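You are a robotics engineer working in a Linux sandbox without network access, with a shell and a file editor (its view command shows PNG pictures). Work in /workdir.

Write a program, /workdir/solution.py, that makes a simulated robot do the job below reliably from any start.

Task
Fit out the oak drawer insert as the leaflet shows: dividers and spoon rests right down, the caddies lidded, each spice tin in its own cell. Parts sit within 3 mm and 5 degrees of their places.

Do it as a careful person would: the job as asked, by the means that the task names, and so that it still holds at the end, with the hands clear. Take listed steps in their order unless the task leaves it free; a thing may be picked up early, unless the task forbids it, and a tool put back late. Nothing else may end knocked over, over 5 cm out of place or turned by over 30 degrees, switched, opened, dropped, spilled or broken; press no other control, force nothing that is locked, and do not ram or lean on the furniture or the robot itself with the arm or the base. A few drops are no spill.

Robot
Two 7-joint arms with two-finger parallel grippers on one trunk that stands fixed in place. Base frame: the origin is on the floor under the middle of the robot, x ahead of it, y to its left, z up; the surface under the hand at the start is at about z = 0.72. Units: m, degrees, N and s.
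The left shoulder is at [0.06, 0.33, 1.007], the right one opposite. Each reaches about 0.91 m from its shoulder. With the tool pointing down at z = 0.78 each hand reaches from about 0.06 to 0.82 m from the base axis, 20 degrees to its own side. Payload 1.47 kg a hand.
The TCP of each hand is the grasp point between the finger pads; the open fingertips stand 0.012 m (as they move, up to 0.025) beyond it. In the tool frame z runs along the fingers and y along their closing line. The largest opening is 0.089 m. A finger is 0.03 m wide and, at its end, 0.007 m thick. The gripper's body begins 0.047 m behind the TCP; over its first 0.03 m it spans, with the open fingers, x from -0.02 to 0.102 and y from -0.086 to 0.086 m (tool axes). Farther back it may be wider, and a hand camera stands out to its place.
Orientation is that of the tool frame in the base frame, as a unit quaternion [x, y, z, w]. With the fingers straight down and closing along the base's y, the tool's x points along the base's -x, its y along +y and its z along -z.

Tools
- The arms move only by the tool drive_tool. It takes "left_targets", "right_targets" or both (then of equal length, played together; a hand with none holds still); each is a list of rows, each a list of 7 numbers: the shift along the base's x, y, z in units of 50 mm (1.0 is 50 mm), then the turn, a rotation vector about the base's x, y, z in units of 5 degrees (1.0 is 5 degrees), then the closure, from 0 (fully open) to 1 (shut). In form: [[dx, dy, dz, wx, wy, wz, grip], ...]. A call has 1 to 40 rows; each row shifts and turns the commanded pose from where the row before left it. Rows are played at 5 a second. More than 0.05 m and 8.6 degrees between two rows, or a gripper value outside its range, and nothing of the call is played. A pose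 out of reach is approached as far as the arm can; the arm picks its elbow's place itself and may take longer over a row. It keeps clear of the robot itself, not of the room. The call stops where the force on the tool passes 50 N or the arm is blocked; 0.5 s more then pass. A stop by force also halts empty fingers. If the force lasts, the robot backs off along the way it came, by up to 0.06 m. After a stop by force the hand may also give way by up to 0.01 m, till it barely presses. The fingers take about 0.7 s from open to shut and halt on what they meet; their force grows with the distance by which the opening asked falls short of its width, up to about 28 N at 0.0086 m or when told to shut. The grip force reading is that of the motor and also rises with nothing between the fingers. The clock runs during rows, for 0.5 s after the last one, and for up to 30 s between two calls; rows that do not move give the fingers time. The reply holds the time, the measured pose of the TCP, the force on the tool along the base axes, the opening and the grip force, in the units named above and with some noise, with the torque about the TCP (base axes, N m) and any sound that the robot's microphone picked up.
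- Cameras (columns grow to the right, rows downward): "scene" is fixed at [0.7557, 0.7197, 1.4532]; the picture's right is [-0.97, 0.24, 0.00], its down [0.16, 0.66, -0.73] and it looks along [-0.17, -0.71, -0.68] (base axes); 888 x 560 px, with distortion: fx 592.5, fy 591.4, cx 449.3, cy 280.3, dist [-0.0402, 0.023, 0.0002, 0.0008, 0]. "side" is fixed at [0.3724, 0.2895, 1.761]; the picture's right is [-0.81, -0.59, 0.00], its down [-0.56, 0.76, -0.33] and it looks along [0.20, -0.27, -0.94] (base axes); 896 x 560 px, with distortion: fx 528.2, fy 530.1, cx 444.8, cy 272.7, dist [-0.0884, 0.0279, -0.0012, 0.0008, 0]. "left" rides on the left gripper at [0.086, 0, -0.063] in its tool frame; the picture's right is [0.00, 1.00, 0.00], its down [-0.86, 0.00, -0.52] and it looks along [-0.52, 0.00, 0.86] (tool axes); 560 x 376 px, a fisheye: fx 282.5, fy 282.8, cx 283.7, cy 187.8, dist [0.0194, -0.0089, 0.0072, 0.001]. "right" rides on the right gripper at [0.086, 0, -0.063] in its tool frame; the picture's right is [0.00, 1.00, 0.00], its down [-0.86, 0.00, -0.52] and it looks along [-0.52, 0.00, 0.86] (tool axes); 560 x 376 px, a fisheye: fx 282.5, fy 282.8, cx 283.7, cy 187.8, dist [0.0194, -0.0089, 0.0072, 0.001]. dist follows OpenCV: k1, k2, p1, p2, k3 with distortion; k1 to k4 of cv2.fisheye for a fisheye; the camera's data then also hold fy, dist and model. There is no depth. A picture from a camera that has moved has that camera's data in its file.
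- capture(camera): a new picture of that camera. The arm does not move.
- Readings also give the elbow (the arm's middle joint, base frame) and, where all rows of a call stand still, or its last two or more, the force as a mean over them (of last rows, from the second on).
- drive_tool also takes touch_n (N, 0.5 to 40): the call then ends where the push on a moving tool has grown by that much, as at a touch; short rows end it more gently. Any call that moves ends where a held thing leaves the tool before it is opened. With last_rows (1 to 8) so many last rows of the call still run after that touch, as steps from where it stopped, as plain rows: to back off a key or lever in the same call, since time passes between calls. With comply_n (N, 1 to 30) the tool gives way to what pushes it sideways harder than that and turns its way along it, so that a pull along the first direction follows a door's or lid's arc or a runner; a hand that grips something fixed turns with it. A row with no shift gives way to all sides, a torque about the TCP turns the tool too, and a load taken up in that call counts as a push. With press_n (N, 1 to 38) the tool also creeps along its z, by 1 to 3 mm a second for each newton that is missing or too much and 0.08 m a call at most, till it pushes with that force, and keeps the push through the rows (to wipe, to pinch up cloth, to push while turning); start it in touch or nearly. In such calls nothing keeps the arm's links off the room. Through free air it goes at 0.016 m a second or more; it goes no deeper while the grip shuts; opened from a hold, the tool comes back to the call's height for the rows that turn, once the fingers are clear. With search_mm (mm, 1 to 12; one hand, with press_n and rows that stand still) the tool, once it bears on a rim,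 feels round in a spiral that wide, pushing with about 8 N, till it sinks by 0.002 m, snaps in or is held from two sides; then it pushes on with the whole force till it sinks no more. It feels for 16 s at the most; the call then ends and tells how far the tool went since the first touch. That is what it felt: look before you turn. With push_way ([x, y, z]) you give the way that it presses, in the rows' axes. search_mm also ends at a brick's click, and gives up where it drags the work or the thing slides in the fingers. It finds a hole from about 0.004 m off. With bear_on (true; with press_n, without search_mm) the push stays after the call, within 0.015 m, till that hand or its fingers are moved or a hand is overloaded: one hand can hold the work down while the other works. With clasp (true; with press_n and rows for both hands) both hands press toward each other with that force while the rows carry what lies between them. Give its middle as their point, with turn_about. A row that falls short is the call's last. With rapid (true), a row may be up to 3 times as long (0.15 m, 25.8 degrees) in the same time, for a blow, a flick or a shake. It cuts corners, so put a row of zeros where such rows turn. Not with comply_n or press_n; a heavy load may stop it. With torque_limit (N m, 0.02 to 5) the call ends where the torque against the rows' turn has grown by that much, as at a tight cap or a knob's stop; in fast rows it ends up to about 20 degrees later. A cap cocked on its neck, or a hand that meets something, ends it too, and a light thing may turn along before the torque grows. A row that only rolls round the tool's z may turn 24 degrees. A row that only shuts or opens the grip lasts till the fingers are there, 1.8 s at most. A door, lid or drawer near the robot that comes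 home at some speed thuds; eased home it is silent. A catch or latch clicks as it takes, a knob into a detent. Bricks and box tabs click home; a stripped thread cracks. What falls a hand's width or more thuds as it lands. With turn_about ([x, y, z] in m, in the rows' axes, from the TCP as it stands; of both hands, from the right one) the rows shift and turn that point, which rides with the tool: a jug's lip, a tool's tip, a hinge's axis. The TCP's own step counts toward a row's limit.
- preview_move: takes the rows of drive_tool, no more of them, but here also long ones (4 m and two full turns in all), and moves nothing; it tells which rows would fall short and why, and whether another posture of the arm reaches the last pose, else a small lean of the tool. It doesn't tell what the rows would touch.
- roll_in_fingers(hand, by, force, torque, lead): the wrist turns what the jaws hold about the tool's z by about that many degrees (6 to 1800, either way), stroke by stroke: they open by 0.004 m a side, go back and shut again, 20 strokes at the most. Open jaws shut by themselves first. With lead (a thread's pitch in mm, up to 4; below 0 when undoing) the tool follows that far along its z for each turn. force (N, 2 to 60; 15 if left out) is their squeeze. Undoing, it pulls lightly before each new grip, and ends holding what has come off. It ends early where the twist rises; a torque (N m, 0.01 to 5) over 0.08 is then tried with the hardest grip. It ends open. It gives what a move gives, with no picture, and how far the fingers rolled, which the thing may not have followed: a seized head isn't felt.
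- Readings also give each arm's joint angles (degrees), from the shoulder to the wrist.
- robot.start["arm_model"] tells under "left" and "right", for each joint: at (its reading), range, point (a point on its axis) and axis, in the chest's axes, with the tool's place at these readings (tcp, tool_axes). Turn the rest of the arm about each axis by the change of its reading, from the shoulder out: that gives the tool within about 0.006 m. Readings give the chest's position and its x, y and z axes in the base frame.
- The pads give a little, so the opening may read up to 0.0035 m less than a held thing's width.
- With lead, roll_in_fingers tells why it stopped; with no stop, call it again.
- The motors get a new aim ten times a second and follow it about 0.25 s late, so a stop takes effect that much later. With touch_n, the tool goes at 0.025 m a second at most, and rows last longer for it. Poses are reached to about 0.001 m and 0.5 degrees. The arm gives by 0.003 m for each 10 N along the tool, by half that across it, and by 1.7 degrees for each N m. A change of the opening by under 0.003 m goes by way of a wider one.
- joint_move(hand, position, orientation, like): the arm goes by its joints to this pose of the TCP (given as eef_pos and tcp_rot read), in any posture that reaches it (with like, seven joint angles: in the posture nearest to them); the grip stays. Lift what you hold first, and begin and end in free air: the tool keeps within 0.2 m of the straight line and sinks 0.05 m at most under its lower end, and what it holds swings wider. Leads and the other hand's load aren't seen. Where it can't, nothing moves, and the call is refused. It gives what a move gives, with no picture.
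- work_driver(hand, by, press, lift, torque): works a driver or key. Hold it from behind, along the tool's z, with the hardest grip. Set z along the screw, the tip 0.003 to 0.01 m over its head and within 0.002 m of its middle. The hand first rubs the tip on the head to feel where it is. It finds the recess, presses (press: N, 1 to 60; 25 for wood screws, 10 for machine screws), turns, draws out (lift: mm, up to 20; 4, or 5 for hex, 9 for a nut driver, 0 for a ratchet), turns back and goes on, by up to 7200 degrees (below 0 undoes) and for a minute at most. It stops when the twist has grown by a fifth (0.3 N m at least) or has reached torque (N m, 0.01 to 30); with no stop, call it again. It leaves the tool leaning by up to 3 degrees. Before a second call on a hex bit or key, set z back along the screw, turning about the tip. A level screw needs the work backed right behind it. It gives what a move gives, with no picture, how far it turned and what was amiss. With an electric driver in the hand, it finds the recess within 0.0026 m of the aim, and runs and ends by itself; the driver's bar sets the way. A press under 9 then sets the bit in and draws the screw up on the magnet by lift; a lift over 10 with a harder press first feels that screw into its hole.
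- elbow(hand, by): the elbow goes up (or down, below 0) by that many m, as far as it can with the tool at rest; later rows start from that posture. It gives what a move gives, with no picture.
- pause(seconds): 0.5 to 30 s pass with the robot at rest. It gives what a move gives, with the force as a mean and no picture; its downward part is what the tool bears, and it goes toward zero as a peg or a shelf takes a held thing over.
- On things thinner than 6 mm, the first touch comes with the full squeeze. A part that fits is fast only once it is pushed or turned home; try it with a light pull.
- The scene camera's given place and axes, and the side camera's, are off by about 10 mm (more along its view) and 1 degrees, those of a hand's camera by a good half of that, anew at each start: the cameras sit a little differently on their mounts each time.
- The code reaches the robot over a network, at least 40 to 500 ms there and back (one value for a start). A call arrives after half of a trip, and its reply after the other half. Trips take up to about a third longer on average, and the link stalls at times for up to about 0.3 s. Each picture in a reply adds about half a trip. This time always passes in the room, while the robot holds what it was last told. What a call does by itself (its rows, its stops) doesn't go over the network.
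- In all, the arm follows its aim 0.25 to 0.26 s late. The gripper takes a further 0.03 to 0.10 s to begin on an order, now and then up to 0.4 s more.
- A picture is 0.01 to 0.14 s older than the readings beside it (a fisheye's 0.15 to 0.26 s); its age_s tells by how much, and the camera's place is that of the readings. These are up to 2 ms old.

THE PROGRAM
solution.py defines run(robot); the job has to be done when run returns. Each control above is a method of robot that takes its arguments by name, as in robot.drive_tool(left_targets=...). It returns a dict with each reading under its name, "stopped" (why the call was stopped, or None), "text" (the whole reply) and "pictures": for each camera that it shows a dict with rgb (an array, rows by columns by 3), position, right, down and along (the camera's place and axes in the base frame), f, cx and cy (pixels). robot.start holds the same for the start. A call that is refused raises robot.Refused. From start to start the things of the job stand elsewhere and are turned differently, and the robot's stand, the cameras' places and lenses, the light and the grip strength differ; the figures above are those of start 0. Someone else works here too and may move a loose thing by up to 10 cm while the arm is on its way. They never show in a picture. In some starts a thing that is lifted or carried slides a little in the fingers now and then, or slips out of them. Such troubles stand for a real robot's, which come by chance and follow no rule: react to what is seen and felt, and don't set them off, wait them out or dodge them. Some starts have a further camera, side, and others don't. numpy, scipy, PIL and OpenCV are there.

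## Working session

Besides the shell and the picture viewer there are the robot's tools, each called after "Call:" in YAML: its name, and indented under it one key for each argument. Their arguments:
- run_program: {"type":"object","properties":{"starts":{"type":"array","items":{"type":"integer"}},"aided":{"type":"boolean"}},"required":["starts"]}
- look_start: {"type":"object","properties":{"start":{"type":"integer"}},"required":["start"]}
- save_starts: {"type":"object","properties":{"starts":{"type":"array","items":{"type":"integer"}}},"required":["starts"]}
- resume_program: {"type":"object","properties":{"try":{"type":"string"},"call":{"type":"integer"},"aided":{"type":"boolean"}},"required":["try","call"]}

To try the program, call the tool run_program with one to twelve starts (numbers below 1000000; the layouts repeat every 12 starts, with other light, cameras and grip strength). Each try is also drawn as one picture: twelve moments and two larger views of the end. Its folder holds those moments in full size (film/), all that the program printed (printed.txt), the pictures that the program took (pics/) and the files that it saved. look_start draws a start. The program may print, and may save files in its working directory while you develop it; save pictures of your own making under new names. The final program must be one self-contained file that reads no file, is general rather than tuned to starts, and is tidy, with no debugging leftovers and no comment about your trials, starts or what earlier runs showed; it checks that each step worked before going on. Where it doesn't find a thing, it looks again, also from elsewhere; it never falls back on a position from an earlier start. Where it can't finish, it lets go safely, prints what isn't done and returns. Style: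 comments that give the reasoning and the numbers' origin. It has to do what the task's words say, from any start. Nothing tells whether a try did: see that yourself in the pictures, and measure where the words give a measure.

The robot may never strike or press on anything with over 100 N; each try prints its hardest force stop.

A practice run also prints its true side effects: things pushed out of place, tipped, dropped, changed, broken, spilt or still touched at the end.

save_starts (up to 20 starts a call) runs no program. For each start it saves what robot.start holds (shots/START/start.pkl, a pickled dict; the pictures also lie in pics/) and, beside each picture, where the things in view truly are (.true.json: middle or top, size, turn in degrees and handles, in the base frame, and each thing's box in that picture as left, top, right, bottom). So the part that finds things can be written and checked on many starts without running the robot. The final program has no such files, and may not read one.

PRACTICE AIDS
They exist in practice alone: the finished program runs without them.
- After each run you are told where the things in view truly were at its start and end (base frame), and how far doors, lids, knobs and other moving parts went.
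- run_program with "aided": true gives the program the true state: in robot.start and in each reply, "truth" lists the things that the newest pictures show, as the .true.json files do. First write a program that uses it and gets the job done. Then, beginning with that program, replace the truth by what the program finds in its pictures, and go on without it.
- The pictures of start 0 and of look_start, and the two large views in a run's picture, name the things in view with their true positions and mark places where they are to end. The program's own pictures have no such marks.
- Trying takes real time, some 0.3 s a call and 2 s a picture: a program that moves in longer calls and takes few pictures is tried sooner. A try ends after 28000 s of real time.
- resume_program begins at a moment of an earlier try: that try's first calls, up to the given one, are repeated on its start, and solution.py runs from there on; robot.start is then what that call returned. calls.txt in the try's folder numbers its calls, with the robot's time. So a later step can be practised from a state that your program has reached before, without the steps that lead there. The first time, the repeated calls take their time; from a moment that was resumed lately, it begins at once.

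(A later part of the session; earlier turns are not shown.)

Call:
run_program:
  starts: [43,44,45,46,47,48,49,50,51,52,53,54]
  aided: true

```text
start 43: the program ran to its end; ended at 671 s after 326 calls; force stops 0; side effects: none; picture: runs/017_start43/film.png
truly, at the start (base frame, m): oak drawer insert middle [0.581, 0.005, 0.748], turned -98.0 degrees; long divider middle [0.75, -0.01, 0.747], turned -90.0 degrees; cross divider middle [0.615, 0.29, 0.747], turned 0.0 degrees; long divider middle [0.792, -0.01, 0.747], turned -90.0 degrees; cross divider middle [0.615, 0.246, 0.747], turned 0.0 degrees; spoon rest middle [0.434, 0.364, 0.745], turned -28.0 degrees; spoon rest middle [0.558, 0.356, 0.745], turned 37.0 degrees; spoon rest middle [0.806, 0.361, 0.745], turned 1.0 degrees; pepper tin middle [0.426, -0.352, 0.751], turned -67.0 degrees; paprika tin middle [0.619, -0.284, 0.751], turned -89.0 degrees; thyme tin middle [0.509, -0.395, 0.751], turned -98.0 degrees; curry tin middle [0.478, -0.26, 0.751], turned -100.0 degrees; walnut caddy middle [0.696, -0.282, 0.749], turned -95.0 degrees; caddy lid middle [0.777, -0.256, 0.733], turned -96.0 degrees; walnut caddy middle [0.674, -0.416, 0.749], turned -92.0 degrees; caddy lid middle [0.758, -0.412, 0.733], turned -82.0 degrees
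truly, at the end (base frame, m): oak drawer insert middle [0.581, 0.005, 0.748], turned -98.0 degrees; long divider middle [0.547, 0.01, 0.754], turned -98.0 degrees; cross divider middle [0.574, -0.05, 0.754], turned -8.0 degrees; long divider middle [0.615, 0.0, 0.754], turned -98.0 degrees; cross divider middle [0.563, -0.117, 0.754], turned -8.0 degrees; spoon rest middle [0.434, 0.364, 0.745], turned -28.0 degrees; spoon rest middle [0.558, 0.356, 0.745], turned 37.0 degrees; spoon rest middle [0.806, 0.361, 0.745], turned 1.0 degrees; pepper tin middle [0.426, -0.352, 0.751], turned -67.0 degrees; paprika tin middle [0.619, -0.284, 0.751], turned -89.0 degrees; thyme tin middle [0.509, -0.395, 0.751], turned -98.0 degrees; curry tin middle [0.478, -0.26, 0.751], turned -100.0 degrees; walnut caddy middle [0.696, -0.282, 0.749], turned -95.0 degrees; caddy lid middle [0.777, -0.256, 0.733], turned -96.0 degrees; walnut caddy middle [0.674, -0.416, 0.749], turned -92.0 degrees; caddy lid middle [0.758, -0.412, 0.733], turned -82.0 degrees
Mishap: dropped on purpose
All parts are in their places.

start 44: the program ran to its end; ended at 685 s after 402 calls; force stops 0; side effects: none; picture: runs/017_start44/film.png
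truly, at the start (base frame, m): oak drawer insert middle [0.6, -0.01, 0.748], turned -95.0 degrees; long divider middle [0.75, -0.01, 0.747], turned -90.0 degrees; cross divider middle [0.615, 0.29, 0.747], turned 0.0 degrees; long divider middle [0.792, -0.01, 0.747], turned -90.0 degrees; cross divider middle [0.615, 0.246, 0.747], turned 0.0 degrees; spoon rest middle [0.546, 0.353, 0.745], turned 28.0 degrees; spoon rest middle [0.629, 0.368, 0.745], turned -1.0 degrees; spoon rest middle [0.625, 0.426, 0.745], turned -32.0 degrees; pepper tin middle [0.424, -0.337, 0.751], turned -71.0 degrees; paprika tin middle [0.606, -0.265, 0.751], turned -84.0 degrees; thyme tin middle [0.516, -0.371, 0.751], turned -64.0 degrees; curry tin middle [0.513, -0.285, 0.751], turned -87.0 degrees; walnut caddy middle [0.685, -0.265, 0.749], turned -87.0 degrees; caddy lid middle [0.782, -0.275, 0.733], turned -83.0 degrees; walnut caddy middle [0.609, -0.405, 0.749], turned -62.0 degrees; caddy lid middle [0.762, -0.414, 0.733], turned -91.0 degrees
truly, at the end (base frame, m): oak drawer insert middle [0.6, -0.01, 0.748], turned -95.0 degrees; long divider middle [0.566, -0.007, 0.754], turned -95.0 degrees; cross divider middle [0.595, -0.065, 0.754], turned -5.0 degrees; long divider middle [0.634, -0.013, 0.754], turned -95.0 degrees; cross divider middle [0.589, -0.133, 0.754], turned -5.0 degrees; spoon rest middle [0.546, 0.353, 0.745], turned 28.0 degrees; spoon rest middle [0.629, 0.368, 0.745], turned -1.0 degrees; spoon rest middle [0.625, 0.426, 0.745], turned -32.0 degrees; pepper tin middle [0.424, -0.337, 0.751], turned -71.0 degrees; paprika tin middle [0.606, -0.265, 0.751], turned -84.0 degrees; thyme tin middle [0.516, -0.371, 0.751], turned -64.0 degrees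; curry tin middle [0.513, -0.285, 0.751], turned -87.0 degrees; walnut caddy middle [0.685, -0.265, 0.749], turned -87.0 degrees; caddy lid middle [0.782, -0.275, 0.733], turned -83.0 degrees; walnut caddy middle [0.609, -0.405, 0.749], turned -62.0 degrees; caddy lid middle [0.762, -0.414, 0.733], turned -91.0 degrees
Mishap: dropped on purpose
Mishap: dropped on purpose
Mishap: dropped on purpose
All parts are in their places.

start 45: the program ran to its end; ended at 630 s after 370 calls; force stops 0; side effects: none; picture: runs/017_start45/film.png
truly, at the start (base frame, m): oak drawer insert middle [0.549, -0.022, 0.748], turned -94.0 degrees; long divider middle [0.75, -0.01, 0.747], turned -90.0 degrees; cross divider middle [0.615, 0.29, 0.747], turned 0.0 degrees; long divider middle [0.792, -0.01, 0.747], turned -90.0 degrees; cross divider middle [0.615, 0.246, 0.747], turned 0.0 degrees; spoon rest middle [0.424, 0.354, 0.745], turned 37.0 degrees; spoon rest middle [0.573, 0.392, 0.745], turned 9.0 degrees; spoon rest middle [0.726, 0.394, 0.745], turned -18.0 degrees; pepper tin middle [0.508, -0.41, 0.751], turned -79.0 degrees; paprika tin middle [0.596, -0.281, 0.751], turned -99.0 degrees; thyme tin middle [0.606, -0.406, 0.751], turned -89.0 degrees; curry tin middle [0.425, -0.282, 0.751], turned -111.0 degrees; walnut caddy middle [0.705, -0.288, 0.749], turned -82.0 degrees; caddy lid middle [0.791, -0.286, 0.733], turned -95.0 degrees; walnut caddy middle [0.687, -0.397, 0.749], turned -79.0 degrees; caddy lid middle [0.781, -0.37, 0.733], turned -87.0 degrees
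truly, at the end (base frame, m): oak drawer insert middle [0.549, -0.022, 0.748], turned -93.0 degrees; long divider middle [0.515, -0.02, 0.754], turned -93.0 degrees; cross divider middle [0.547, -0.077, 0.754], turned -3.0 degrees; long divider middle [0.584, -0.024, 0.754], turned -93.0 degrees; cross divider middle [0.542, -0.145, 0.754], turned -3.0 degrees; spoon rest middle [0.424, 0.354, 0.745], turned 37.0 degrees; spoon rest middle [0.573, 0.392, 0.745], turned 9.0 degrees; spoon rest middle [0.726, 0.394, 0.745], turned -18.0 degrees; pepper tin middle [0.508, -0.41, 0.751], turned -79.0 degrees; paprika tin middle [0.596, -0.281, 0.751], turned -99.0 degrees; thyme tin middle [0.606, -0.406, 0.751], turned -89.0 degrees; curry tin middle [0.425, -0.282, 0.751], turned -111.0 degrees; walnut caddy middle [0.705, -0.288, 0.749], turned -82.0 degrees; caddy lid middle [0.791, -0.286, 0.733], turned -95.0 degrees; walnut caddy middle [0.687, -0.397, 0.749], turned -79.0 degrees; caddy lid middle [0.781, -0.37, 0.733], turned -87.0 degrees
Mishap: dropped on purpose
Mishap: dropped on purpose
All parts are in their places.

start 46: the program ran to its end; ended at 596 s after 369 calls; force stops 0; side effects: none; picture: runs/017_start46/film.png
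truly, at the start (base frame, m): oak drawer insert middle [0.546, -0.017, 0.748], turned -94.0 degrees; long divider middle [0.75, -0.01, 0.747], turned -90.0 degrees; cross divider middle [0.615, 0.29, 0.747], turned 0.0 degrees; long divider middle [0.792, -0.01, 0.747], turned -90.0 degrees; cross divider middle [0.615, 0.246, 0.747], turned 0.0 degrees; spoon rest middle [0.451, 0.379, 0.745], turned -38.0 degrees; spoon rest middle [0.575, 0.404, 0.745], turned -2.0 degrees; spoon rest middle [0.791, 0.231, 0.745], turned 36.0 degrees; pepper tin middle [0.492, -0.374, 0.751], turned -93.0 degrees; paprika tin middle [0.615, -0.285, 0.751], turned -88.0 degrees; thyme tin middle [0.601, -0.379, 0.751], turned -120.0 degrees; curry tin middle [0.446, -0.271, 0.751], turned -88.0 degrees; walnut caddy middle [0.702, -0.293, 0.749], turned -94.0 degrees; caddy lid middle [0.781, -0.288, 0.733], turned -88.0 degrees; walnut caddy middle [0.695, -0.374, 0.749], turned -90.0 degrees; caddy lid middle [0.781, -0.393, 0.733], turned -105.0 degrees
truly, at the end (base frame, m): oak drawer insert middle [0.547, -0.017, 0.748], turned -94.0 degrees; long divider middle [0.513, -0.015, 0.754], turned -94.0 degrees; cross divider middle [0.544, -0.072, 0.754], turned -4.0 degrees; long divider middle [0.582, -0.019, 0.754], turned -94.0 degrees; cross divider middle [0.54, -0.141, 0.754], turned -4.0 degrees; spoon rest middle [0.451, 0.379, 0.745], turned -38.0 degrees; spoon rest middle [0.575, 0.404, 0.745], turned -2.0 degrees; spoon rest middle [0.791, 0.231, 0.745], turned 36.0 degrees; pepper tin middle [0.492, -0.374, 0.751], turned -93.0 degrees; paprika tin middle [0.615, -0.285, 0.751], turned -88.0 degrees; thyme tin middle [0.601, -0.379, 0.751], turned -120.0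 degrees; curry tin middle [0.446, -0.271, 0.751], turned -88.0 degrees; walnut caddy middle [0.702, -0.293, 0.749], turned -94.0 degrees; caddy lid middle [0.781, -0.288, 0.733], turned -88.0 degrees; walnut caddy middle [0.695, -0.374, 0.749], turned -90.0 degrees; caddy lid middle [0.781, -0.393, 0.733], turned -105.0 degrees
Mishap: dropped on purpose
Mishap: dropped on purpose
All parts are in their places.

start 47: the program ran to its end; ended at 840 s after 462 calls; force stops 0; side effects: none; picture: runs/017_start47/film.png
truly, at the start (base frame, m): oak drawer insert middle [0.571, -0.001, 0.748], turned -81.0 degrees; long divider middle [0.75, -0.01, 0.747], turned -90.0 degrees; cross divider middle [0.615, 0.29, 0.747], turned 0.0 degrees; long divider middle [0.792, -0.01, 0.747], turned -90.0 degrees; cross divider middle [0.615, 0.246, 0.747], turned 0.0 degrees; spoon rest middle [0.454, 0.272, 0.745], turned 33.0 degrees; spoon rest middle [0.625, 0.372, 0.745], turned 17.0 degrees; spoon rest middle [0.757, 0.39, 0.745], turned -22.0 degrees; pepper tin middle [0.402, -0.307, 0.751], turned -93.0 degrees; paprika tin middle [0.611, -0.292, 0.751], turned -102.0 degrees; thyme tin middle [0.524, -0.373, 0.751], turned -117.0 degrees; curry tin middle [0.5, -0.28, 0.751], turned -77.0 degrees; walnut caddy middle [0.696, -0.294, 0.749], turned -90.0 degrees; caddy lid middle [0.787, -0.28, 0.733], turned -87.0 degrees; walnut caddy middle [0.635, -0.401, 0.749], turned -88.0 degrees; caddy lid middle [0.75, -0.399, 0.733], turned -91.0 degrees
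truly, at the end (base frame, m): oak drawer insert middle [0.571, -0.001, 0.748], turned -81.0 degrees; long divider middle [0.537, -0.006, 0.754], turned -81.0 degrees; cross divider middle [0.58, -0.055, 0.754], turned -171.0 degrees; long divider middle [0.605, 0.005, 0.754], turned -81.0 degrees; cross divider middle [0.592, -0.123, 0.754], turned 9.0 degrees; spoon rest middle [0.454, 0.272, 0.745], turned 33.0 degrees; spoon rest middle [0.624, 0.384, 0.745], turned -1.0 degrees; spoon rest middle [0.757, 0.39, 0.745], turned -22.0 degrees; pepper tin middle [0.402, -0.307, 0.751], turned -93.0 degrees; paprika tin middle [0.611, -0.292, 0.751], turned -102.0 degrees; thyme tin middle [0.524, -0.373, 0.751], turned -117.0 degrees; curry tin middle [0.5, -0.28, 0.751], turned -77.0 degrees; walnut caddy middle [0.696, -0.294, 0.749], turned -90.0 degrees; caddy lid middle [0.787, -0.28, 0.733], turned -87.0 degrees; walnut caddy middle [0.635, -0.401, 0.749], turned -88.0 degrees; caddy lid middle [0.75, -0.399, 0.733], turned -91.0 degrees
Mishap: dropped on purpose
Mishap: dropped on purpose
Mishap: dropped on purpose
All parts are in their places.

start 48: the program ran to its end; ended at 593 s after 369 calls; force stops 0; side effects: none; picture: runs/017_start48/film.png
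truly, at the start (base frame, m): oak drawer insert middle [0.571, -0.001, 0.748], turned -104.0 degrees; long divider middle [0.75, -0.01, 0.747], turned -90.0 degrees; cross divider middle [0.615, 0.29, 0.747], turned 0.0 degrees; long divider middle [0.792, -0.01, 0.747], turned -90.0 degrees; cross divider middle [0.615, 0.246, 0.747], turned 0.0 degrees; spoon rest middle [0.5, 0.394, 0.745], turned 17.0 degrees; spoon rest middle [0.578, 0.396, 0.745], turned -3.0 degrees; spoon rest middle [0.81, 0.336, 0.745], turned 7.0 degrees; pepper tin middle [0.427, -0.318, 0.751], turned -61.0 degrees; paprika tin middle [0.607, -0.272, 0.751], turned -94.0 degrees; thyme tin middle [0.54, -0.347, 0.751], turned -89.0 degrees; curry tin middle [0.52, -0.273, 0.751], turned -92.0 degrees; walnut caddy middle [0.694, -0.278, 0.749], turned -85.0 degrees; caddy lid middle [0.773, -0.291, 0.733], turned -92.0 degrees; walnut caddy middle [0.633, -0.378, 0.749], turned -102.0 degrees; caddy lid middle [0.738, -0.397, 0.733], turned -102.0 degrees
truly, at the end (base frame, m): oak drawer insert middle [0.571, -0.001, 0.748], turned -104.0 degrees; long divider middle [0.538, 0.007, 0.754], turned -104.0 degrees; cross divider middle [0.558, -0.055, 0.754], turned -14.0 degrees; long divider middle [0.605, -0.01, 0.754], turned -104.0 degrees; cross divider middle [0.542, -0.122, 0.754], turned -14.0 degrees; spoon rest middle [0.5, 0.394, 0.745], turned 17.0 degrees; spoon rest middle [0.578, 0.396, 0.745], turned -3.0 degrees; spoon rest middle [0.81, 0.336, 0.745], turned 7.0 degrees; pepper tin middle [0.427, -0.318, 0.751], turned -61.0 degrees; paprika tin middle [0.607, -0.272, 0.751], turned -94.0 degrees; thyme tin middle [0.54, -0.347, 0.751], turned -89.0 degrees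; curry tin middle [0.52, -0.273, 0.751], turned -92.0 degrees; walnut caddy middle [0.694, -0.278, 0.749], turned -85.0 degrees; caddy lid middle [0.773, -0.291, 0.733], turned -92.0 degrees; walnut caddy middle [0.633, -0.378, 0.749], turned -102.0 degrees; caddy lid middle [0.738, -0.397, 0.733], turned -102.0 degrees
Mishap: dropped on purpose
Mishap: dropped on purpose
All parts are in their places.

start 49: the program ran to its end; ended at 880 s after 485 calls; force stops 0; side effects: none; picture: runs/017_start49/film.png
truly, at the start (base frame, m): oak drawer insert middle [0.565, 0.016, 0.748], turned -97.0 degrees; long divider middle [0.75, -0.01, 0.747], turned -90.0 degrees; cross divider middle [0.615, 0.29, 0.747], turned 0.0 degrees; long divider middle [0.792, -0.01, 0.747], turned -90.0 degrees; cross divider middle [0.615, 0.246, 0.747], turned 0.0 degrees; spoon rest middle [0.54, 0.407, 0.745], turned 39.0 degrees; spoon rest middle [0.501, 0.335, 0.745], turned -16.0 degrees; spoon rest middle [0.677, 0.386, 0.745], turned 36.0 degrees; pepper tin middle [0.432, -0.271, 0.751], turned -56.0 degrees; paprika tin middle [0.609, -0.254, 0.751], turned -102.0 degrees; thyme tin middle [0.469, -0.382, 0.751], turned -92.0 degrees; curry tin middle [0.518, -0.293, 0.751], turned -95.0 degrees; walnut caddy middle [0.688, -0.25, 0.749], turned -88.0 degrees; caddy lid middle [0.794, -0.286, 0.733], turned -93.0 degrees; walnut caddy middle [0.697, -0.35, 0.749], turned -101.0 degrees; caddy lid middle [0.728, -0.439, 0.733], turned -101.0 degrees
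truly, at the end (base frame, m): oak drawer insert middle [0.565, 0.016, 0.748], turned -97.0 degrees; long divider middle [0.53, 0.02, 0.754], turned -97.0 degrees; cross divider middle [0.558, -0.038, 0.754], turned -6.0 degrees; long divider middle [0.599, 0.012, 0.754], turned -97.0 degrees; cross divider middle [0.551, -0.107, 0.754], turned -7.0 degrees; spoon rest middle [0.54, 0.407, 0.745], turned 39.0 degrees; spoon rest middle [0.501, 0.335, 0.745], turned -16.0 degrees; spoon rest middle [0.677, 0.386, 0.745], turned 36.0 degrees; pepper tin middle [0.432, -0.271, 0.751], turned -56.0 degrees; paprika tin middle [0.609, -0.254, 0.751], turned -102.0 degrees; thyme tin middle [0.469, -0.382, 0.751], turned -92.0 degrees; curry tin middle [0.518, -0.293, 0.751], turned -95.0 degrees; walnut caddy middle [0.688, -0.25, 0.749], turned -88.0 degrees; caddy lid middle [0.794, -0.286, 0.733], turned -93.0 degrees; walnut caddy middle [0.697, -0.35, 0.749], turned -101.0 degrees; caddy lid middle [0.728, -0.439, 0.733], turned -101.0 degrees
Mishap: dropped on purpose
Mishap: the fingers met something by the long divider
Mishap: dropped on purpose
Mishap: dropped on purpose
All parts are in their places.

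start 50: the program ran to its end; ended at 701 s after 387 calls; force stops 0; side effects: none; picture: runs/017_start50/film.png
truly, at the start (base frame, m): oak drawer insert middle [0.551, 0.01, 0.748], turned -100.0 degrees; long divider middle [0.75, -0.01, 0.747], turned -90.0 degrees; cross divider middle [0.615, 0.29, 0.747], turned 0.0 degrees; long divider middle [0.792, -0.01, 0.747], turned -90.0 degrees; cross divider middle [0.615, 0.246, 0.747], turned 0.0 degrees; spoon rest middle [0.457, 0.275, 0.745], turned -10.0 degrees; spoon rest middle [0.527, 0.333, 0.745], turned 19.0 degrees; spoon rest middle [0.609, 0.372, 0.745], turned -23.0 degrees; pepper tin middle [0.418, -0.333, 0.751], turned -53.0 degrees; paprika tin middle [0.613, -0.262, 0.751], turned -96.0 degrees; thyme tin middle [0.579, -0.389, 0.751], turned -116.0 degrees; curry tin middle [0.534, -0.269, 0.751], turned -97.0 degrees; walnut caddy middle [0.689, -0.278, 0.749], turned -91.0 degrees; caddy lid middle [0.781, -0.264, 0.733], turned -95.0 degrees; walnut caddy middle [0.674, -0.359, 0.749], turned -106.0 degrees; caddy lid middle [0.686, -0.457, 0.733], turned -122.0 degrees
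truly, at the end (base frame, m): oak drawer insert middle [0.551, 0.01, 0.748], turned -100.0 degrees; long divider middle [0.517, 0.015, 0.754], turned -100.0 degrees; cross divider middle [0.541, -0.045, 0.754], turned -10.0 degrees; long divider middle [0.585, 0.004, 0.754], turned -100.0 degrees; cross divider middle [0.53, -0.113, 0.754], turned -10.0 degrees; spoon rest middle [0.457, 0.275, 0.745], turned -10.0 degrees; spoon rest middle [0.527, 0.333, 0.745], turned 19.0 degrees; spoon rest middle [0.609, 0.372, 0.745], turned -23.0 degrees; pepper tin middle [0.418, -0.333, 0.751], turned -53.0 degrees; paprika tin middle [0.613, -0.262, 0.751], turned -96.0 degrees; thyme tin middle [0.579, -0.389, 0.751], turned -116.0 degrees; curry tin middle [0.534, -0.269, 0.751], turned -97.0 degrees; walnut caddy middle [0.689, -0.278, 0.749], turned -91.0 degrees; caddy lid middle [0.781, -0.264, 0.733], turned -95.0 degrees; walnut caddy middle [0.674, -0.359, 0.749], turned -106.0 degrees; caddy lid middle [0.686, -0.457, 0.733], turned -122.0 degrees
Mishap: dropped on purpose
Mishap: dropped on purpose
Mishap: dropped on purpose
All parts are in their places.

start 51: the program ran to its end; ended at 1069 s after 549 calls; force stops 0; side effects: none; picture: runs/017_start51/film.png
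truly, at the start (base frame, m): oak drawer insert middle [0.577, -0.003, 0.748], turned -85.0 degrees; long divider middle [0.75, -0.01, 0.747], turned -90.0 degrees; cross divider middle [0.615, 0.29, 0.747], turned 0.0 degrees; long divider middle [0.792, -0.01, 0.747], turned -90.0 degrees; cross divider middle [0.615, 0.246, 0.747], turned 0.0 degrees; spoon rest middle [0.506, 0.365, 0.745], turned -27.0 degrees; spoon rest middle [0.605, 0.367, 0.745], turned -24.0 degrees; spoon rest middle [0.768, 0.377, 0.745], turned -11.0 degrees; pepper tin middle [0.429, -0.313, 0.751], turned -128.0 degrees; paprika tin middle [0.608, -0.29, 0.751], turned -107.0 degrees; thyme tin middle [0.547, -0.387, 0.751], turned -54.0 degrees; curry tin middle [0.523, -0.275, 0.751], turned -90.0 degrees; walnut caddy middle [0.693, -0.291, 0.749], turned -91.0 degrees; caddy lid middle [0.776, -0.257, 0.733], turned -103.0 degrees; walnut caddy middle [0.648, -0.377, 0.749], turned -74.0 degrees; caddy lid middle [0.743, -0.401, 0.733], turned -74.0 degrees
truly, at the end (base frame, m): oak drawer insert middle [0.577, -0.003, 0.748], turned -85.0 degrees; long divider middle [0.542, -0.007, 0.754], turned -85.0 degrees; cross divider middle [0.697, 0.211, 0.742], turned -1.0 degrees; long divider middle [0.611, -0.001, 0.754], turned -85.0 degrees; cross divider middle [0.581, -0.059, 0.754], turned -175.0 degrees; spoon rest middle [0.506, 0.365, 0.745], turned -27.0 degrees; spoon rest middle [0.605, 0.367, 0.745], turned -24.0 degrees; spoon rest middle [0.768, 0.377, 0.745], turned -11.0 degrees; pepper tin middle [0.429, -0.313, 0.751], turned -128.0 degrees; paprika tin middle [0.608, -0.29, 0.751], turned -107.0 degrees; thyme tin middle [0.547, -0.387, 0.751], turned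 -54.0 degrees; curry tin middle [0.523, -0.275, 0.751], turned -90.0 degrees; walnut caddy middle [0.693, -0.291, 0.749], turned -91.0 degrees; caddy lid middle [0.776, -0.257, 0.733], turned -103.0 degrees; walnut caddy middle [0.648, -0.377, 0.749], turned -74.0 degrees; caddy lid middle [0.743, -0.401, 0.733], turned -74.0 degrees
Mishap: dropped on purpose
Mishap: the cross divider has left the fingers
Mishap: the cross divider has left the fingers
Mishap: dropped on purpose
Mishap: no grip suits the cross divider
Mishap: no grip suits the cross divider
Mishap: no grip suits the cross divider
Mishap: no grip suits the cross divider
Mishap: no grip suits the cross divider
Mishap: no grip suits the cross divider
Mishap: no grip suits the cross divider
Not done: cross divider, cross divider

start 52: the program ran to its end; ended at 775 s after 425 calls; force stops 0; side effects: none; picture: runs/017_start52/film.png
truly, at the start (base frame, m): oak drawer insert middle [0.555, -0.005, 0.748], turned -104.0 degrees; long divider middle [0.75, -0.01, 0.747], turned -90.0 degrees; cross divider middle [0.615, 0.29, 0.747], turned 0.0 degrees; long divider middle [0.792, -0.01, 0.747], turned -90.0 degrees; cross divider middle [0.615, 0.246, 0.747], turned 0.0 degrees; spoon rest middle [0.5, 0.367, 0.745], turned -26.0 degrees; spoon rest middle [0.598, 0.361, 0.745], turned 18.0 degrees; spoon rest middle [0.72, 0.334, 0.745], turned -29.0 degrees; pepper tin middle [0.403, -0.326, 0.751], turned -91.0 degrees; paprika tin middle [0.594, -0.292, 0.751], turned -94.0 degrees; thyme tin middle [0.508, -0.387, 0.751], turned -83.0 degrees; curry tin middle [0.51, -0.294, 0.751], turned -83.0 degrees; walnut caddy middle [0.674, -0.293, 0.749], turned -93.0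 degrees; caddy lid middle [0.773, -0.258, 0.733], turned -94.0 degrees; walnut caddy middle [0.63, -0.4, 0.749], turned -86.0 degrees; caddy lid middle [0.777, -0.36, 0.733], turned -121.0 degrees
truly, at the end (base frame, m): oak drawer insert middle [0.555, -0.005, 0.748], turned -104.0 degrees; long divider middle [0.588, -0.014, 0.754], turned -104.0 degrees; cross divider middle [0.541, -0.059, 0.754], turned -14.0 degrees; long divider middle [0.521, 0.003, 0.754], turned -104.0 degrees; cross divider middle [0.523, -0.125, 0.754], turned -14.0 degrees; spoon rest middle [0.5, 0.367, 0.745], turned -26.0 degrees; spoon rest middle [0.598, 0.361, 0.745], turned 18.0 degrees; spoon rest middle [0.72, 0.334, 0.745], turned -29.0 degrees; pepper tin middle [0.403, -0.326, 0.751], turned -91.0 degrees; paprika tin middle [0.594, -0.292, 0.751], turned -94.0 degrees; thyme tin middle [0.508, -0.387, 0.751], turned -83.0 degrees; curry tin middle [0.51, -0.294, 0.751], turned -83.0 degrees; walnut caddy middle [0.674, -0.293, 0.749], turned -93.0 degrees; caddy lid middle [0.773, -0.258, 0.733], turned -94.0 degrees; walnut caddy middle [0.63, -0.4, 0.749], turned -86.0 degrees; caddy lid middle [0.777, -0.36, 0.733], turned -121.0 degrees
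Mishap: dropped on purpose
Mishap: dropped on purpose
Mishap: dropped on purpose
All parts are in their places.

start 53: the program ran to its end; ended at 788 s after 419 calls; force stops 0; side effects: none; picture: runs/017_start53/film.png
truly, at the start (base frame, m): oak drawer insert middle [0.548, 0.003, 0.748], turned -97.0 degrees; long divider middle [0.75, -0.01, 0.747], turned -90.0 degrees; cross divider middle [0.615, 0.29, 0.747], turned 0.0 degrees; long divider middle [0.792, -0.01, 0.747], turned -90.0 degrees; cross divider middle [0.615, 0.246, 0.747], turned 0.0 degrees; spoon rest middle [0.506, 0.391, 0.745], turned -11.0 degrees; spoon rest middle [0.634, 0.396, 0.745], turned -12.0 degrees; spoon rest middle [0.771, 0.315, 0.745], turned 21.0 degrees; pepper tin middle [0.387, -0.356, 0.751], turned -83.0 degrees; paprika tin middle [0.603, -0.264, 0.751], turned -81.0 degrees; thyme tin middle [0.542, -0.398, 0.751], turned -61.0 degrees; curry tin middle [0.476, -0.269, 0.751], turned -93.0 degrees; walnut caddy middle [0.692, -0.282, 0.749], turned -109.0 degrees; caddy lid middle [0.776, -0.268, 0.733], turned -85.0 degrees; walnut caddy middle [0.668, -0.411, 0.749], turned -61.0 degrees; caddy lid middle [0.761, -0.392, 0.733], turned -81.0 degrees
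truly, at the end (base frame, m): oak drawer insert middle [0.548, 0.003, 0.748], turned -97.0 degrees; long divider middle [0.514, 0.007, 0.754], turned -97.0 degrees; cross divider middle [0.532, -0.12, 0.754], turned -7.0 degrees; long divider middle [0.582, -0.001, 0.754], turned -97.0 degrees; cross divider middle [0.54, -0.052, 0.754], turned 173.0 degrees; spoon rest middle [0.506, 0.391, 0.745], turned -11.0 degrees; spoon rest middle [0.634, 0.396, 0.745], turned -12.0 degrees; spoon rest middle [0.771, 0.315, 0.745], turned 21.0 degrees; pepper tin middle [0.387, -0.356, 0.751], turned -83.0 degrees; paprika tin middle [0.603, -0.264, 0.751], turned -81.0 degrees; thyme tin middle [0.542, -0.398, 0.751], turned -61.0 degrees; curry tin middle [0.476, -0.269, 0.751], turned -93.0 degrees; walnut caddy middle [0.692, -0.282, 0.749], turned -109.0 degrees; caddy lid middle [0.776, -0.268, 0.733], turned -85.0 degrees; walnut caddy middle [0.668, -0.411, 0.749], turned -61.0 degrees; caddy lid middle [0.761, -0.392, 0.733], turned -81.0 degrees
Mishap: dropped on purpose
Mishap: dropped on purpose
Mishap: the cross divider has left the fingers
All parts are in their places.

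start 54: the program ran to its end; ended at 634 s after 349 calls; force stops 0; side effects: none; picture: runs/017_start54/film.png
truly, at the start (base frame, m): oak drawer insert middle [0.591, 0.012, 0.748], turned -83.0 degrees; long divider middle [0.75, -0.01, 0.747], turned -90.0 degrees; cross divider middle [0.615, 0.29, 0.747], turned 0.0 degrees; long divider middle [0.792, -0.01, 0.747], turned -90.0 degrees; cross divider middle [0.615, 0.246, 0.747], turned 0.0 degrees; spoon rest middle [0.483, 0.337, 0.745], turned -31.0 degrees; spoon rest middle [0.56, 0.33, 0.745], turned 3.0 degrees; spoon rest middle [0.693, 0.416, 0.745], turned 14.0 degrees; pepper tin middle [0.432, -0.251, 0.751], turned -83.0 degrees; paprika tin middle [0.596, -0.277, 0.751], turned -90.0 degrees; thyme tin middle [0.594, -0.376, 0.751], turned -123.0 degrees; curry tin middle [0.522, -0.279, 0.751], turned -85.0 degrees; walnut caddy middle [0.696, -0.263, 0.749], turned -93.0 degrees; caddy lid middle [0.79, -0.261, 0.733], turned -82.0 degrees; walnut caddy middle [0.688, -0.357, 0.749], turned -92.0 degrees; caddy lid middle [0.777, -0.389, 0.733], turned -92.0 degrees
truly, at the end (base frame, m): oak drawer insert middle [0.591, 0.012, 0.748], turned -83.0 degrees; long divider middle [0.557, 0.008, 0.754], turned -83.0 degrees; cross divider middle [0.598, -0.042, 0.754], turned 7.0 degrees; long divider middle [0.626, 0.016, 0.754], turned -83.0 degrees; cross divider middle [0.606, -0.111, 0.754], turned -173.0 degrees; spoon rest middle [0.483, 0.337, 0.745], turned -31.0 degrees; spoon rest middle [0.56, 0.33, 0.745], turned 3.0 degrees; spoon rest middle [0.693, 0.416, 0.745], turned 14.0 degrees; pepper tin middle [0.432, -0.251, 0.751], turned -83.0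 degrees; paprika tin middle [0.596, -0.277, 0.751], turned -90.0 degrees; thyme tin middle [0.594, -0.376, 0.751], turned -123.0 degrees; curry tin middle [0.522, -0.279, 0.751], turned -85.0 degrees; walnut caddy middle [0.696, -0.263, 0.749], turned -93.0 degrees; caddy lid middle [0.79, -0.261, 0.733], turned -82.0 degrees; walnut caddy middle [0.688, -0.357, 0.749], turned -92.0 degrees; caddy lid middle [0.777, -0.389, 0.733], turned -92.0 degrees
Mishap: dropped on purpose
Mishap: dropped on purpose
All parts are in their places.
```

```bash
cd /workdir; ./keeppics 017; for s in 43 44 45 46 47 48 49 50 51 52 53 54; do echo "-- $s"; grep -E 'DROP |fallen|shove|clasp|MISHAP|take over' runs/017_start$s/log.txt | grep -v 'on purpose' | cut -c8-130 | head -30; done
```

```text
-- 43
c190 cpu119 DROP cross divider 0.27
c213 cpu131 fallen cross divider 0.76 601.7 145.5 780.1 yaw -2.0 tilt 90.0
c228 cpu141 take over right [ 0. 40. -0.] 8 [62. -0. 47.]
-- 44
c143 cpu111 DROP long divider 0.13
c171 cpu125 fallen long divider 0.83 766.1 -8.1 739.0 yaw -88.9 tilt 0.0
c234 cpu132 DROP cross divider 0.33
c256 cpu141 fallen cross divider 0.8 614.8 113.0 780.1 yaw -1.5 tilt 90.0
c271 cpu149 take over right [ 0. 40.  0.] 8 [-62.   0.  47.]
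c330 cpu152 DROP cross divider 0.04
c352 cpu160 fallen cross divider 0.89 614.4 270.3 739.2 yaw -0.2 tilt 0.0
-- 45
c200 cpu120 DROP cross divider 0.41
c223 cpu130 fallen cross divider 0.82 585.0 76.7 780.3 yaw -0.8 tilt 90.0
c237 cpu135 take over right [-20.  40.   0.] 8 [60. -0. 47.]
c294 cpu138 DROP cross divider 0.11
c317 cpu146 fallen cross divider 0.79 606.9 246.5 724.7 yaw -179.9 tilt 0.0
-- 46
c198 cpu128 DROP cross divider 0.46
c221 cpu139 fallen cross divider 0.82 581.8 62.1 780.0 yaw -1.3 tilt 90.0
c236 cpu145 take over right [-20.  40.  -0.] 8 [60. -0. 47.]
c296 cpu148 DROP cross divider 0.18
c319 cpu156 fallen cross divider 0.75 602.4 220.4 719.9 yaw 179.6 tilt 0.0
-- 47
c144 cpu108 DROP long divider 0.38
c172 cpu126 fallen long divider 0.71 715.9 -6.0 720.3 yaw -87.5 tilt 0.0
c247 cpu143 DROP cross divider 0.32
c270 cpu152 fallen cross divider 0.8 605.8 121.0 780.4 yaw 0.7 tilt 90.0
c283 cpu156 take over right [20. 40.  0.] 8 [-60.   0.  47.]
c339 cpu159 DROP cross divider 0.01
c362 cpu209 fallen cross divider 0.0 610.3 256.7 796.7 yaw -0.0 tilt 0.1
c362 cpu212 fallen spoon rest 0.76 624.0 383.2 720.2 yaw -1.6 tilt 0.3
c379 cpu219 fallen cross divider 0.8 612.0 370.5 724.2 yaw -2.2 tilt 90.0
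c393 cpu221 take over right [-20.  40.  -0.] 8 [ 0. -0. 47.]
-- 48
c192 cpu114 DROP cross divider 0.47
c215 cpu122 fallen cross divider 0.79 579.8 67.4 780.2 yaw -6.7 tilt 90.0
c231 cpu131 take over right [20. 40.  0.] 8 [-60.   0.  47.]
c293 cpu134 DROP cross divider 0.07
c317 cpu143 fallen cross divider 0.85 610.6 267.8 739.6 yaw 1.2 tilt 0.0
-- 49
c148 cpu126 DROP long divider 0.0
c169 cpu205 fallen long divider 0.68 848.8 -9.7 739.6 yaw -90.1 tilt 110.4
c169 cpu214 clasp long divider [(array([ -0.,  -0., -25.]), array([832., 202., 751.])), (array([ -0.,  -0., -25.]), array([
c172 cpu214 MISHAP the fingers met something by the long divider
c187 cpu282 fallen long divider 0.65 849.2 -9.7 738.3 yaw -90.1 tilt 108.8
c187 cpu285 clasp long divider [(array([-90.,  -0., -25.]), array([825., 204., 747.])), (array([ 90.,  -0., -25.]), array([
c217 cpu289 fallen long divider 0.81 392.6 0.7 724.3 yaw -89.9 tilt 89.8
c230 cpu294 take over left [-120.  -35.  -20.] 8 [-39.   0.  46.]
c312 cpu301 DROP cross divider 0.15
c333 cpu308 fallen cross divider 0.82 605.3 192.7 776.5 yaw -1.2 tilt 0.3
c374 cpu311 DROP cross divider 0.46
c397 cpu321 fallen cross divider 0.74 588.8 131.8 780.2 yaw -2.9 tilt 90.0
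c414 cpu325 take over right [ 0. 40.  0.] 8 [-2.  0. 47.]
-- 50
c142 cpu101 DROP long divider 0.14
c168 cpu111 fallen long divider 0.83 771.1 -9.1 742.9 yaw -96.7 tilt 90.0
c182 cpu119 take over left [-121.  -35.  -20.] 8 [-4.  0. 46.]
c258 cpu128 DROP cross divider 0.06
c278 cpu137 fallen cross divider 0.75 612.2 223.4 720.4 yaw 179.3 tilt 0.0
c315 cpu141 DROP cross divider 0.08
c336 cpu147 fallen cross divider 0.83 611.0 262.6 739.4 yaw 0.9 tilt 0.0
-- 51
c192 cpu124 DROP cross divider 0.37
c214 cpu134 fallen cross divider 0.81 603.6 105.5 780.1 yaw 1.1 tilt 90.0
c229 cpu140 MISHAP the cross divider has left the fingers
c252 cpu167 fallen cross divider 0.81 405.1 62.0 760.8 yaw 166.9 tilt 95.5
c268 cpu177 take over right [140.  35. -20.] 8 [60. -0. 47.]
c299 cpu178 MISHAP the cross divider has left the fingers
c321 cpu222 fallen cross divider 0.8 366.0 -12.0 724.3 yaw 84.6 tilt 89.7
c334 cpu227 take over right [60. 28. 48.] 8 [-62.   0.  47.]
c399 cpu229 DROP cross divider 0.09
c422 cpu237 fallen cross divider 0.76 610.9 212.6 763.9 yaw 178.1 tilt 180.0
c422 cpu241 shove cross divider left [-92.   0.  -0.] [489. 217. 766.] [82. -3.  0.]
c446 cpu245 fallen cross divider 0.75 697.5 210.7 763.7 yaw 178.7 tilt 179.9
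c446 cpu249 MISHAP no grip suits the cross divider
c463 cpu252 fallen cross divider 0.78 697.5 210.6 763.8 yaw 178.6 tilt 179.9
c463 cpu257 MISHAP no grip suits the cross divider
c480 cpu259 fallen cross divider 0.77 697.5 210.7 763.6 yaw 178.6 tilt 179.6
c480 cpu265 MISHAP no grip suits the cross divider
c496 cpu267 fallen cross divider 0.78 697.5 210.6 763.5 yaw 178.7 tilt 179.9
c496 cpu272 MISHAP no grip suits the cross divider
c513 cpu274 fallen cross divider 0.76 697.7 210.7 763.7 yaw 178.6 tilt 179.8
c513 cpu278 MISHAP no grip suits the cross divider
c529 cpu280 fallen cross divider 0.76 697.5 210.7 763.7 yaw 178.7 tilt 179.9
c529 cpu284 MISHAP no grip suits the cross divider
c546 cpu286 fallen cross divider 0.77 697.6 210.6 763.7 yaw 178.7 tilt 179.9
c546 cpu292 MISHAP no grip suits the cross divider
-- 52
c115 cpu124 DROP long divider 0.0
c141 cpu139 fallen long divider 0.8 740.7 -11.7 743.2 yaw -89.4 tilt 90.0
c141 cpu150 clasp long divider [(array([-89.,   0., -10.]), array([756., 202., 766.])), (array([ 91.,   0., -10.]), array([
c172 cpu153 fallen long divider 0.79 276.3 1.0 723.9 yaw -89.2 tilt 89.9
c186 cpu157 take over left [-40. -48.  27.] 8 [-6.  0. 46.]
c290 cpu165 DROP cross divider 0.09
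c311 cpu202 fallen cross divider 0.63 606.9 215.4 720.7 yaw 178.3 tilt 0.0
c353 cpu205 DROP cross divider 0.05
c373 cpu213 fallen cross divider 0.78 608.3 266.4 739.5 yaw 178.9 tilt 0.0
-- 53
c141 cpu105 DROP long divider 0.41
c169 cpu134 fallen long divider 0.76 699.1 -2.9 720.2 yaw -92.7 tilt 0.0
c230 cpu141 DROP cross divider 0.13
c251 cpu182 fallen cross divider 0.81 599.7 204.0 723.5 yaw 174.5 tilt 46.3
c251 cpu186 shove cross divider left [-96.   0.  -0.] [723. 208. 766.] [-261.   25.    0.]
c278 cpu193 fallen cross divider 0.79 418.8 222.6 724.2 yaw 173.1 tilt 90.0
c289 cpu196 take over right [60. 27. 48.] 8 [-2.  0. 47.]
c349 cpu199 MISHAP the cross divider has left the fingers
c370 cpu208 fallen cross divider 0.88 612.2 279.1 739.7 yaw 179.5 tilt 0.0
-- 54
c193 cpu124 DROP cross divider 0.03
c214 cpu168 fallen cross divider 0.81 616.0 223.9 732.5 yaw 5.2 tilt 7.9
c275 cpu175 DROP cross divider 0.08
c299 cpu184 fallen cross divider 0.82 613.5 263.2 739.5 yaw 1.1 tilt 0.0
```

```bash
cd /workdir; ./raw 017 51 220 232 l | cut -c1-200; ./raw 017 51 284 301 r | cut -c1-200; ./raw 017 53 343 350 l | cut -c1-200; grep -E 'plan ' runs/017_start51/log.txt | cut -c1-200
```

```text
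 381.0 c220 > l [598.3, 83.0, 821.6] o84.1/0 F[0, 0, 0] j[13, 31, 46, 278] 
 381.0 c221 confirm cross divider 0.88 [0.2, 0.05, -0.05, -0.0, 0.0, -0.07]
 383.5 c222 > l [598.3, 83.0, 821.5] o54.1/0 F[1, -1, 0] j[13, 31, 46, 278] 
 384.9 c223 > l [602.3, 84.6, 814.0] o54.1/0 F[0, 0, 1] j[15, 31, 46, 280] 
 385.8 c224 > l [601.5, 83.1, 813.9] o54.1/0 F[0, 0, 0] j[15, 31, 47, 280] 
 386.7 c225 > l [600.1, 83.7, 814.0] o54.1/0 F[0, 1, 0] j[14, 30, 47, 277] 
 388.1 c226 > l [600.4, 82.7, 802.3] o54.1/0 F[0, 1, 0] j[14, 29, 48, 277] 
 389.8 c227 > l [600.7, 82.8, 802.6] o44.1/23 F[1, 0, 1] j[14, 30, 48, 277] 
 391.8 c228 > l [600.2, 83.0, 865.2] o44.1/23 F[1, 0, 0] j[17, 37, 43, 285] 
 395.2 c229 > l [366.9, 7.3, 923.1] o34.0/0 F[-1, 0, 1] j[28, 43, 59, 304] 
 395.2 c229 MISHAP the cross divider has left the fingers
 397.0 c230 > l [366.9, 7.3, 923.0] o49.0/0 F[0, 1, 0] j[28, 43, 59, 304] 
 397.9 c231 > l [366.9, 7.3, 923.0] o49.0/0 F[0, 0, 0] j[28, 43, 59, 304] 
 399.8 c232 > l [366.9, 7.3, 923.0] o89.0/0 F[0, 0, 1] j[28, 43, 59, 304] 
 399.8 c232 search cross divider [371. 7. 901.]
 530.1 c284 > r [331.1, 59.0, 768.1] o8.2/25 F[0, -1, 1] j[-3, 33, -41, -200] row 10 (right hand): touch
 531.9 c285 > r [331.1, 59.8, 768.3] o13.2/0 F[0, 0, 0] j[-3, 32, -41, -201] 
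 534.4 c286 > r [330.6, 57.9, 850.4] o13.2/0 F[1, 0, -1] j[-3, 44, -40, -248] 
 536.5 c287 > r [330.8, 58.0, 850.8] o88.4/0 F[0, 0, 0] j[-3, 44, -40, -248] 
 536.5 c287 ==== step 3 cross divider
 536.5 c287 accept cross divider [252.34 90. ] [-239.7 78. -12.2]
 536.5 c287 plan cross divider 7.5 8 {'right': ([95., 0., 0.]), [ 0., -0., 47.]))}
 538.4 c288 > r [330.3, 57.5, 863.5] o88.4/0 F[0, 0, -1] j[-3, 46, -40, -255] 
 539.5 c289 > r [336.0, 0.4, 865.2] o88.4/0 F[-1, -1, 1] j[-4, 45, -45, -284] 
 540.9 c290 > r [336.9, 0.1, 815.1] o88.4/0 F[0, 0, 1] j[-4, 36, -45, -259] 
 541.8 c291 > r [336.7, -0.0, 815.3] o88.4/0 F[0, 0, 0] j[-4, 36, -45, -259] 
 541.8 c292 truth cross divider (0.336, 0.0, 0.742) -85.0 0
 541.8 c292 confirm cross divider 0.84 [0.39, -0.64, 0.01, -0.0, -0.0, 0.22]
 544.3 c293 > r [336.7, -0.0, 815.2] o18.3/0 F[0, 0, -1] j[-4, 36, -45, -259] 
 546.4 c294 > r [337.9, -2.2, 788.6] o18.3/0 F[0, 0, 0] j[-4, 32, -46, -244] 
 547.4 c295 > r [336.4, -2.0, 789.8] o18.3/0 F[0, 0, 0] j[-4, 32, -46, -246] 
 549.4 c296 > r [335.8, -1.2, 767.2] o18.3/0 F[1, 0, 0] j[-3, 28, -46, -232] 
 551.2 c297 > r [335.9, -1.3, 767.4] o7.9/25 F[1, 0, 0] j[-3, 28, -46, -232] 
 553.3 c298 > r [336.8, -1.9, 845.5] o7.9/25 F[0, 0, 0] j[-3, 41, -45, -276] 
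 556.4 c299 > r [536.2, -47.3, 843.4] o0.0/18 F[1, 0, 0] j[-18, 50, 3, -221] row 12 (right hand): the held thing left the tool
 556.4 c299 MISHAP the cross divider has left the fingers
 558.1 c300 > r [535.1, -45.9, 843.9] o12.9/0 F[1, 1, 0] j[-18, 50, 3, -221] 
 559.0 c301 > r [534.3, -46.1, 853.0] o12.9/0 F[-1, 0, 0] j[-18, 52, 3, -218] 
 651.6 c343 confirm cross divider 0.88 [-0.1, 0.05, 0.07, -0.0, 0.0, -0.03]
 654.1 c344 > l [614.1, 290.7, 816.4] o17.9/0 F[0, 1, 0] j[15, 46, 10, 344] 
 656.0 c345 > l [614.3, 291.0, 795.7] o17.9/0 F[0, 0, 0] j[14, 44, 11, 345] 
 657.9 c346 > l [615.5, 290.9, 772.6] o17.9/0 F[-1, -1, 0] j[13, 41, 12, 349] 
 659.5 c347 > l [615.4, 290.4, 772.6] o8.1/21 F[0, -3, 0] j[13, 41, 12, 349] 
 661.5 c348 > l [614.9, 290.2, 843.7] o8.1/21 F[0, 0, 0] j[15, 50, 10, 342] 
 663.4 c349 > l [597.5, 199.1, 843.8] o0.0/17 F[0, -1, 1] j[17, 50, 19, 322] row 7 (left hand): the held thing left the tool
 663.4 c349 MISHAP the cross divider has left the fingers
 665.1 c350 > l [597.5, 199.9, 843.6] o12.6/0 F[0, 0, 0] j[17, 50, 18, 322] 
 127.0 c99 cpu114 plan long divider 14.8 8 {'left': (array([-90., -15.,  -0.]), array([-162.,    0.,   49.])), 'right': (array([90., 15.,  0.]), array([162.,   0.,  49.]))}
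 206.4 c129 cpu115 plan long divider 31.0 8 {'left': (array([-90., -15.,  -0.]), array([-162.,    0.,   49.])), 'right': (array([90., 15.,  0.]), array([162.,   0.,  49.]))}
 288.9 c181 cpu123 plan cross divider 6.9 8 {'left': (array([  0.,   0., -15.]), array([-4.,  0., 46.]))}
 352.5 c214 cpu140 plan cross divider 25.9 44 {'left': (array([  1.,   0., -15.]), array([-4., 23., 22.]))}
 430.9 c252 cpu176 plan cross divider 24.2 44 {'left': (array([-11.,   5.,  -5.]), array([-4., -1., 22.]))}
 536.5 c287 cpu178 plan cross divider 7.5 8 {'right': (array([95.,  0.,  0.]), array([ 0., -0., 47.]))}
 590.4 c321 cpu227 plan cross divider 30.0 44 {'left': (array([-95.,  -8.,   0.]), array([ 2., 23., 22.]))}
 686.8 c352 cpu228 plan cross divider 7.5 8 {'right': (array([95.,  0.,  0.]), array([ 0., -0., 47.]))}
 737.1 c384 cpu229 plan cross divider 6.9 8 {'left': (array([  0.,   0., -15.]), array([-4.,  0., 46.]))}
```

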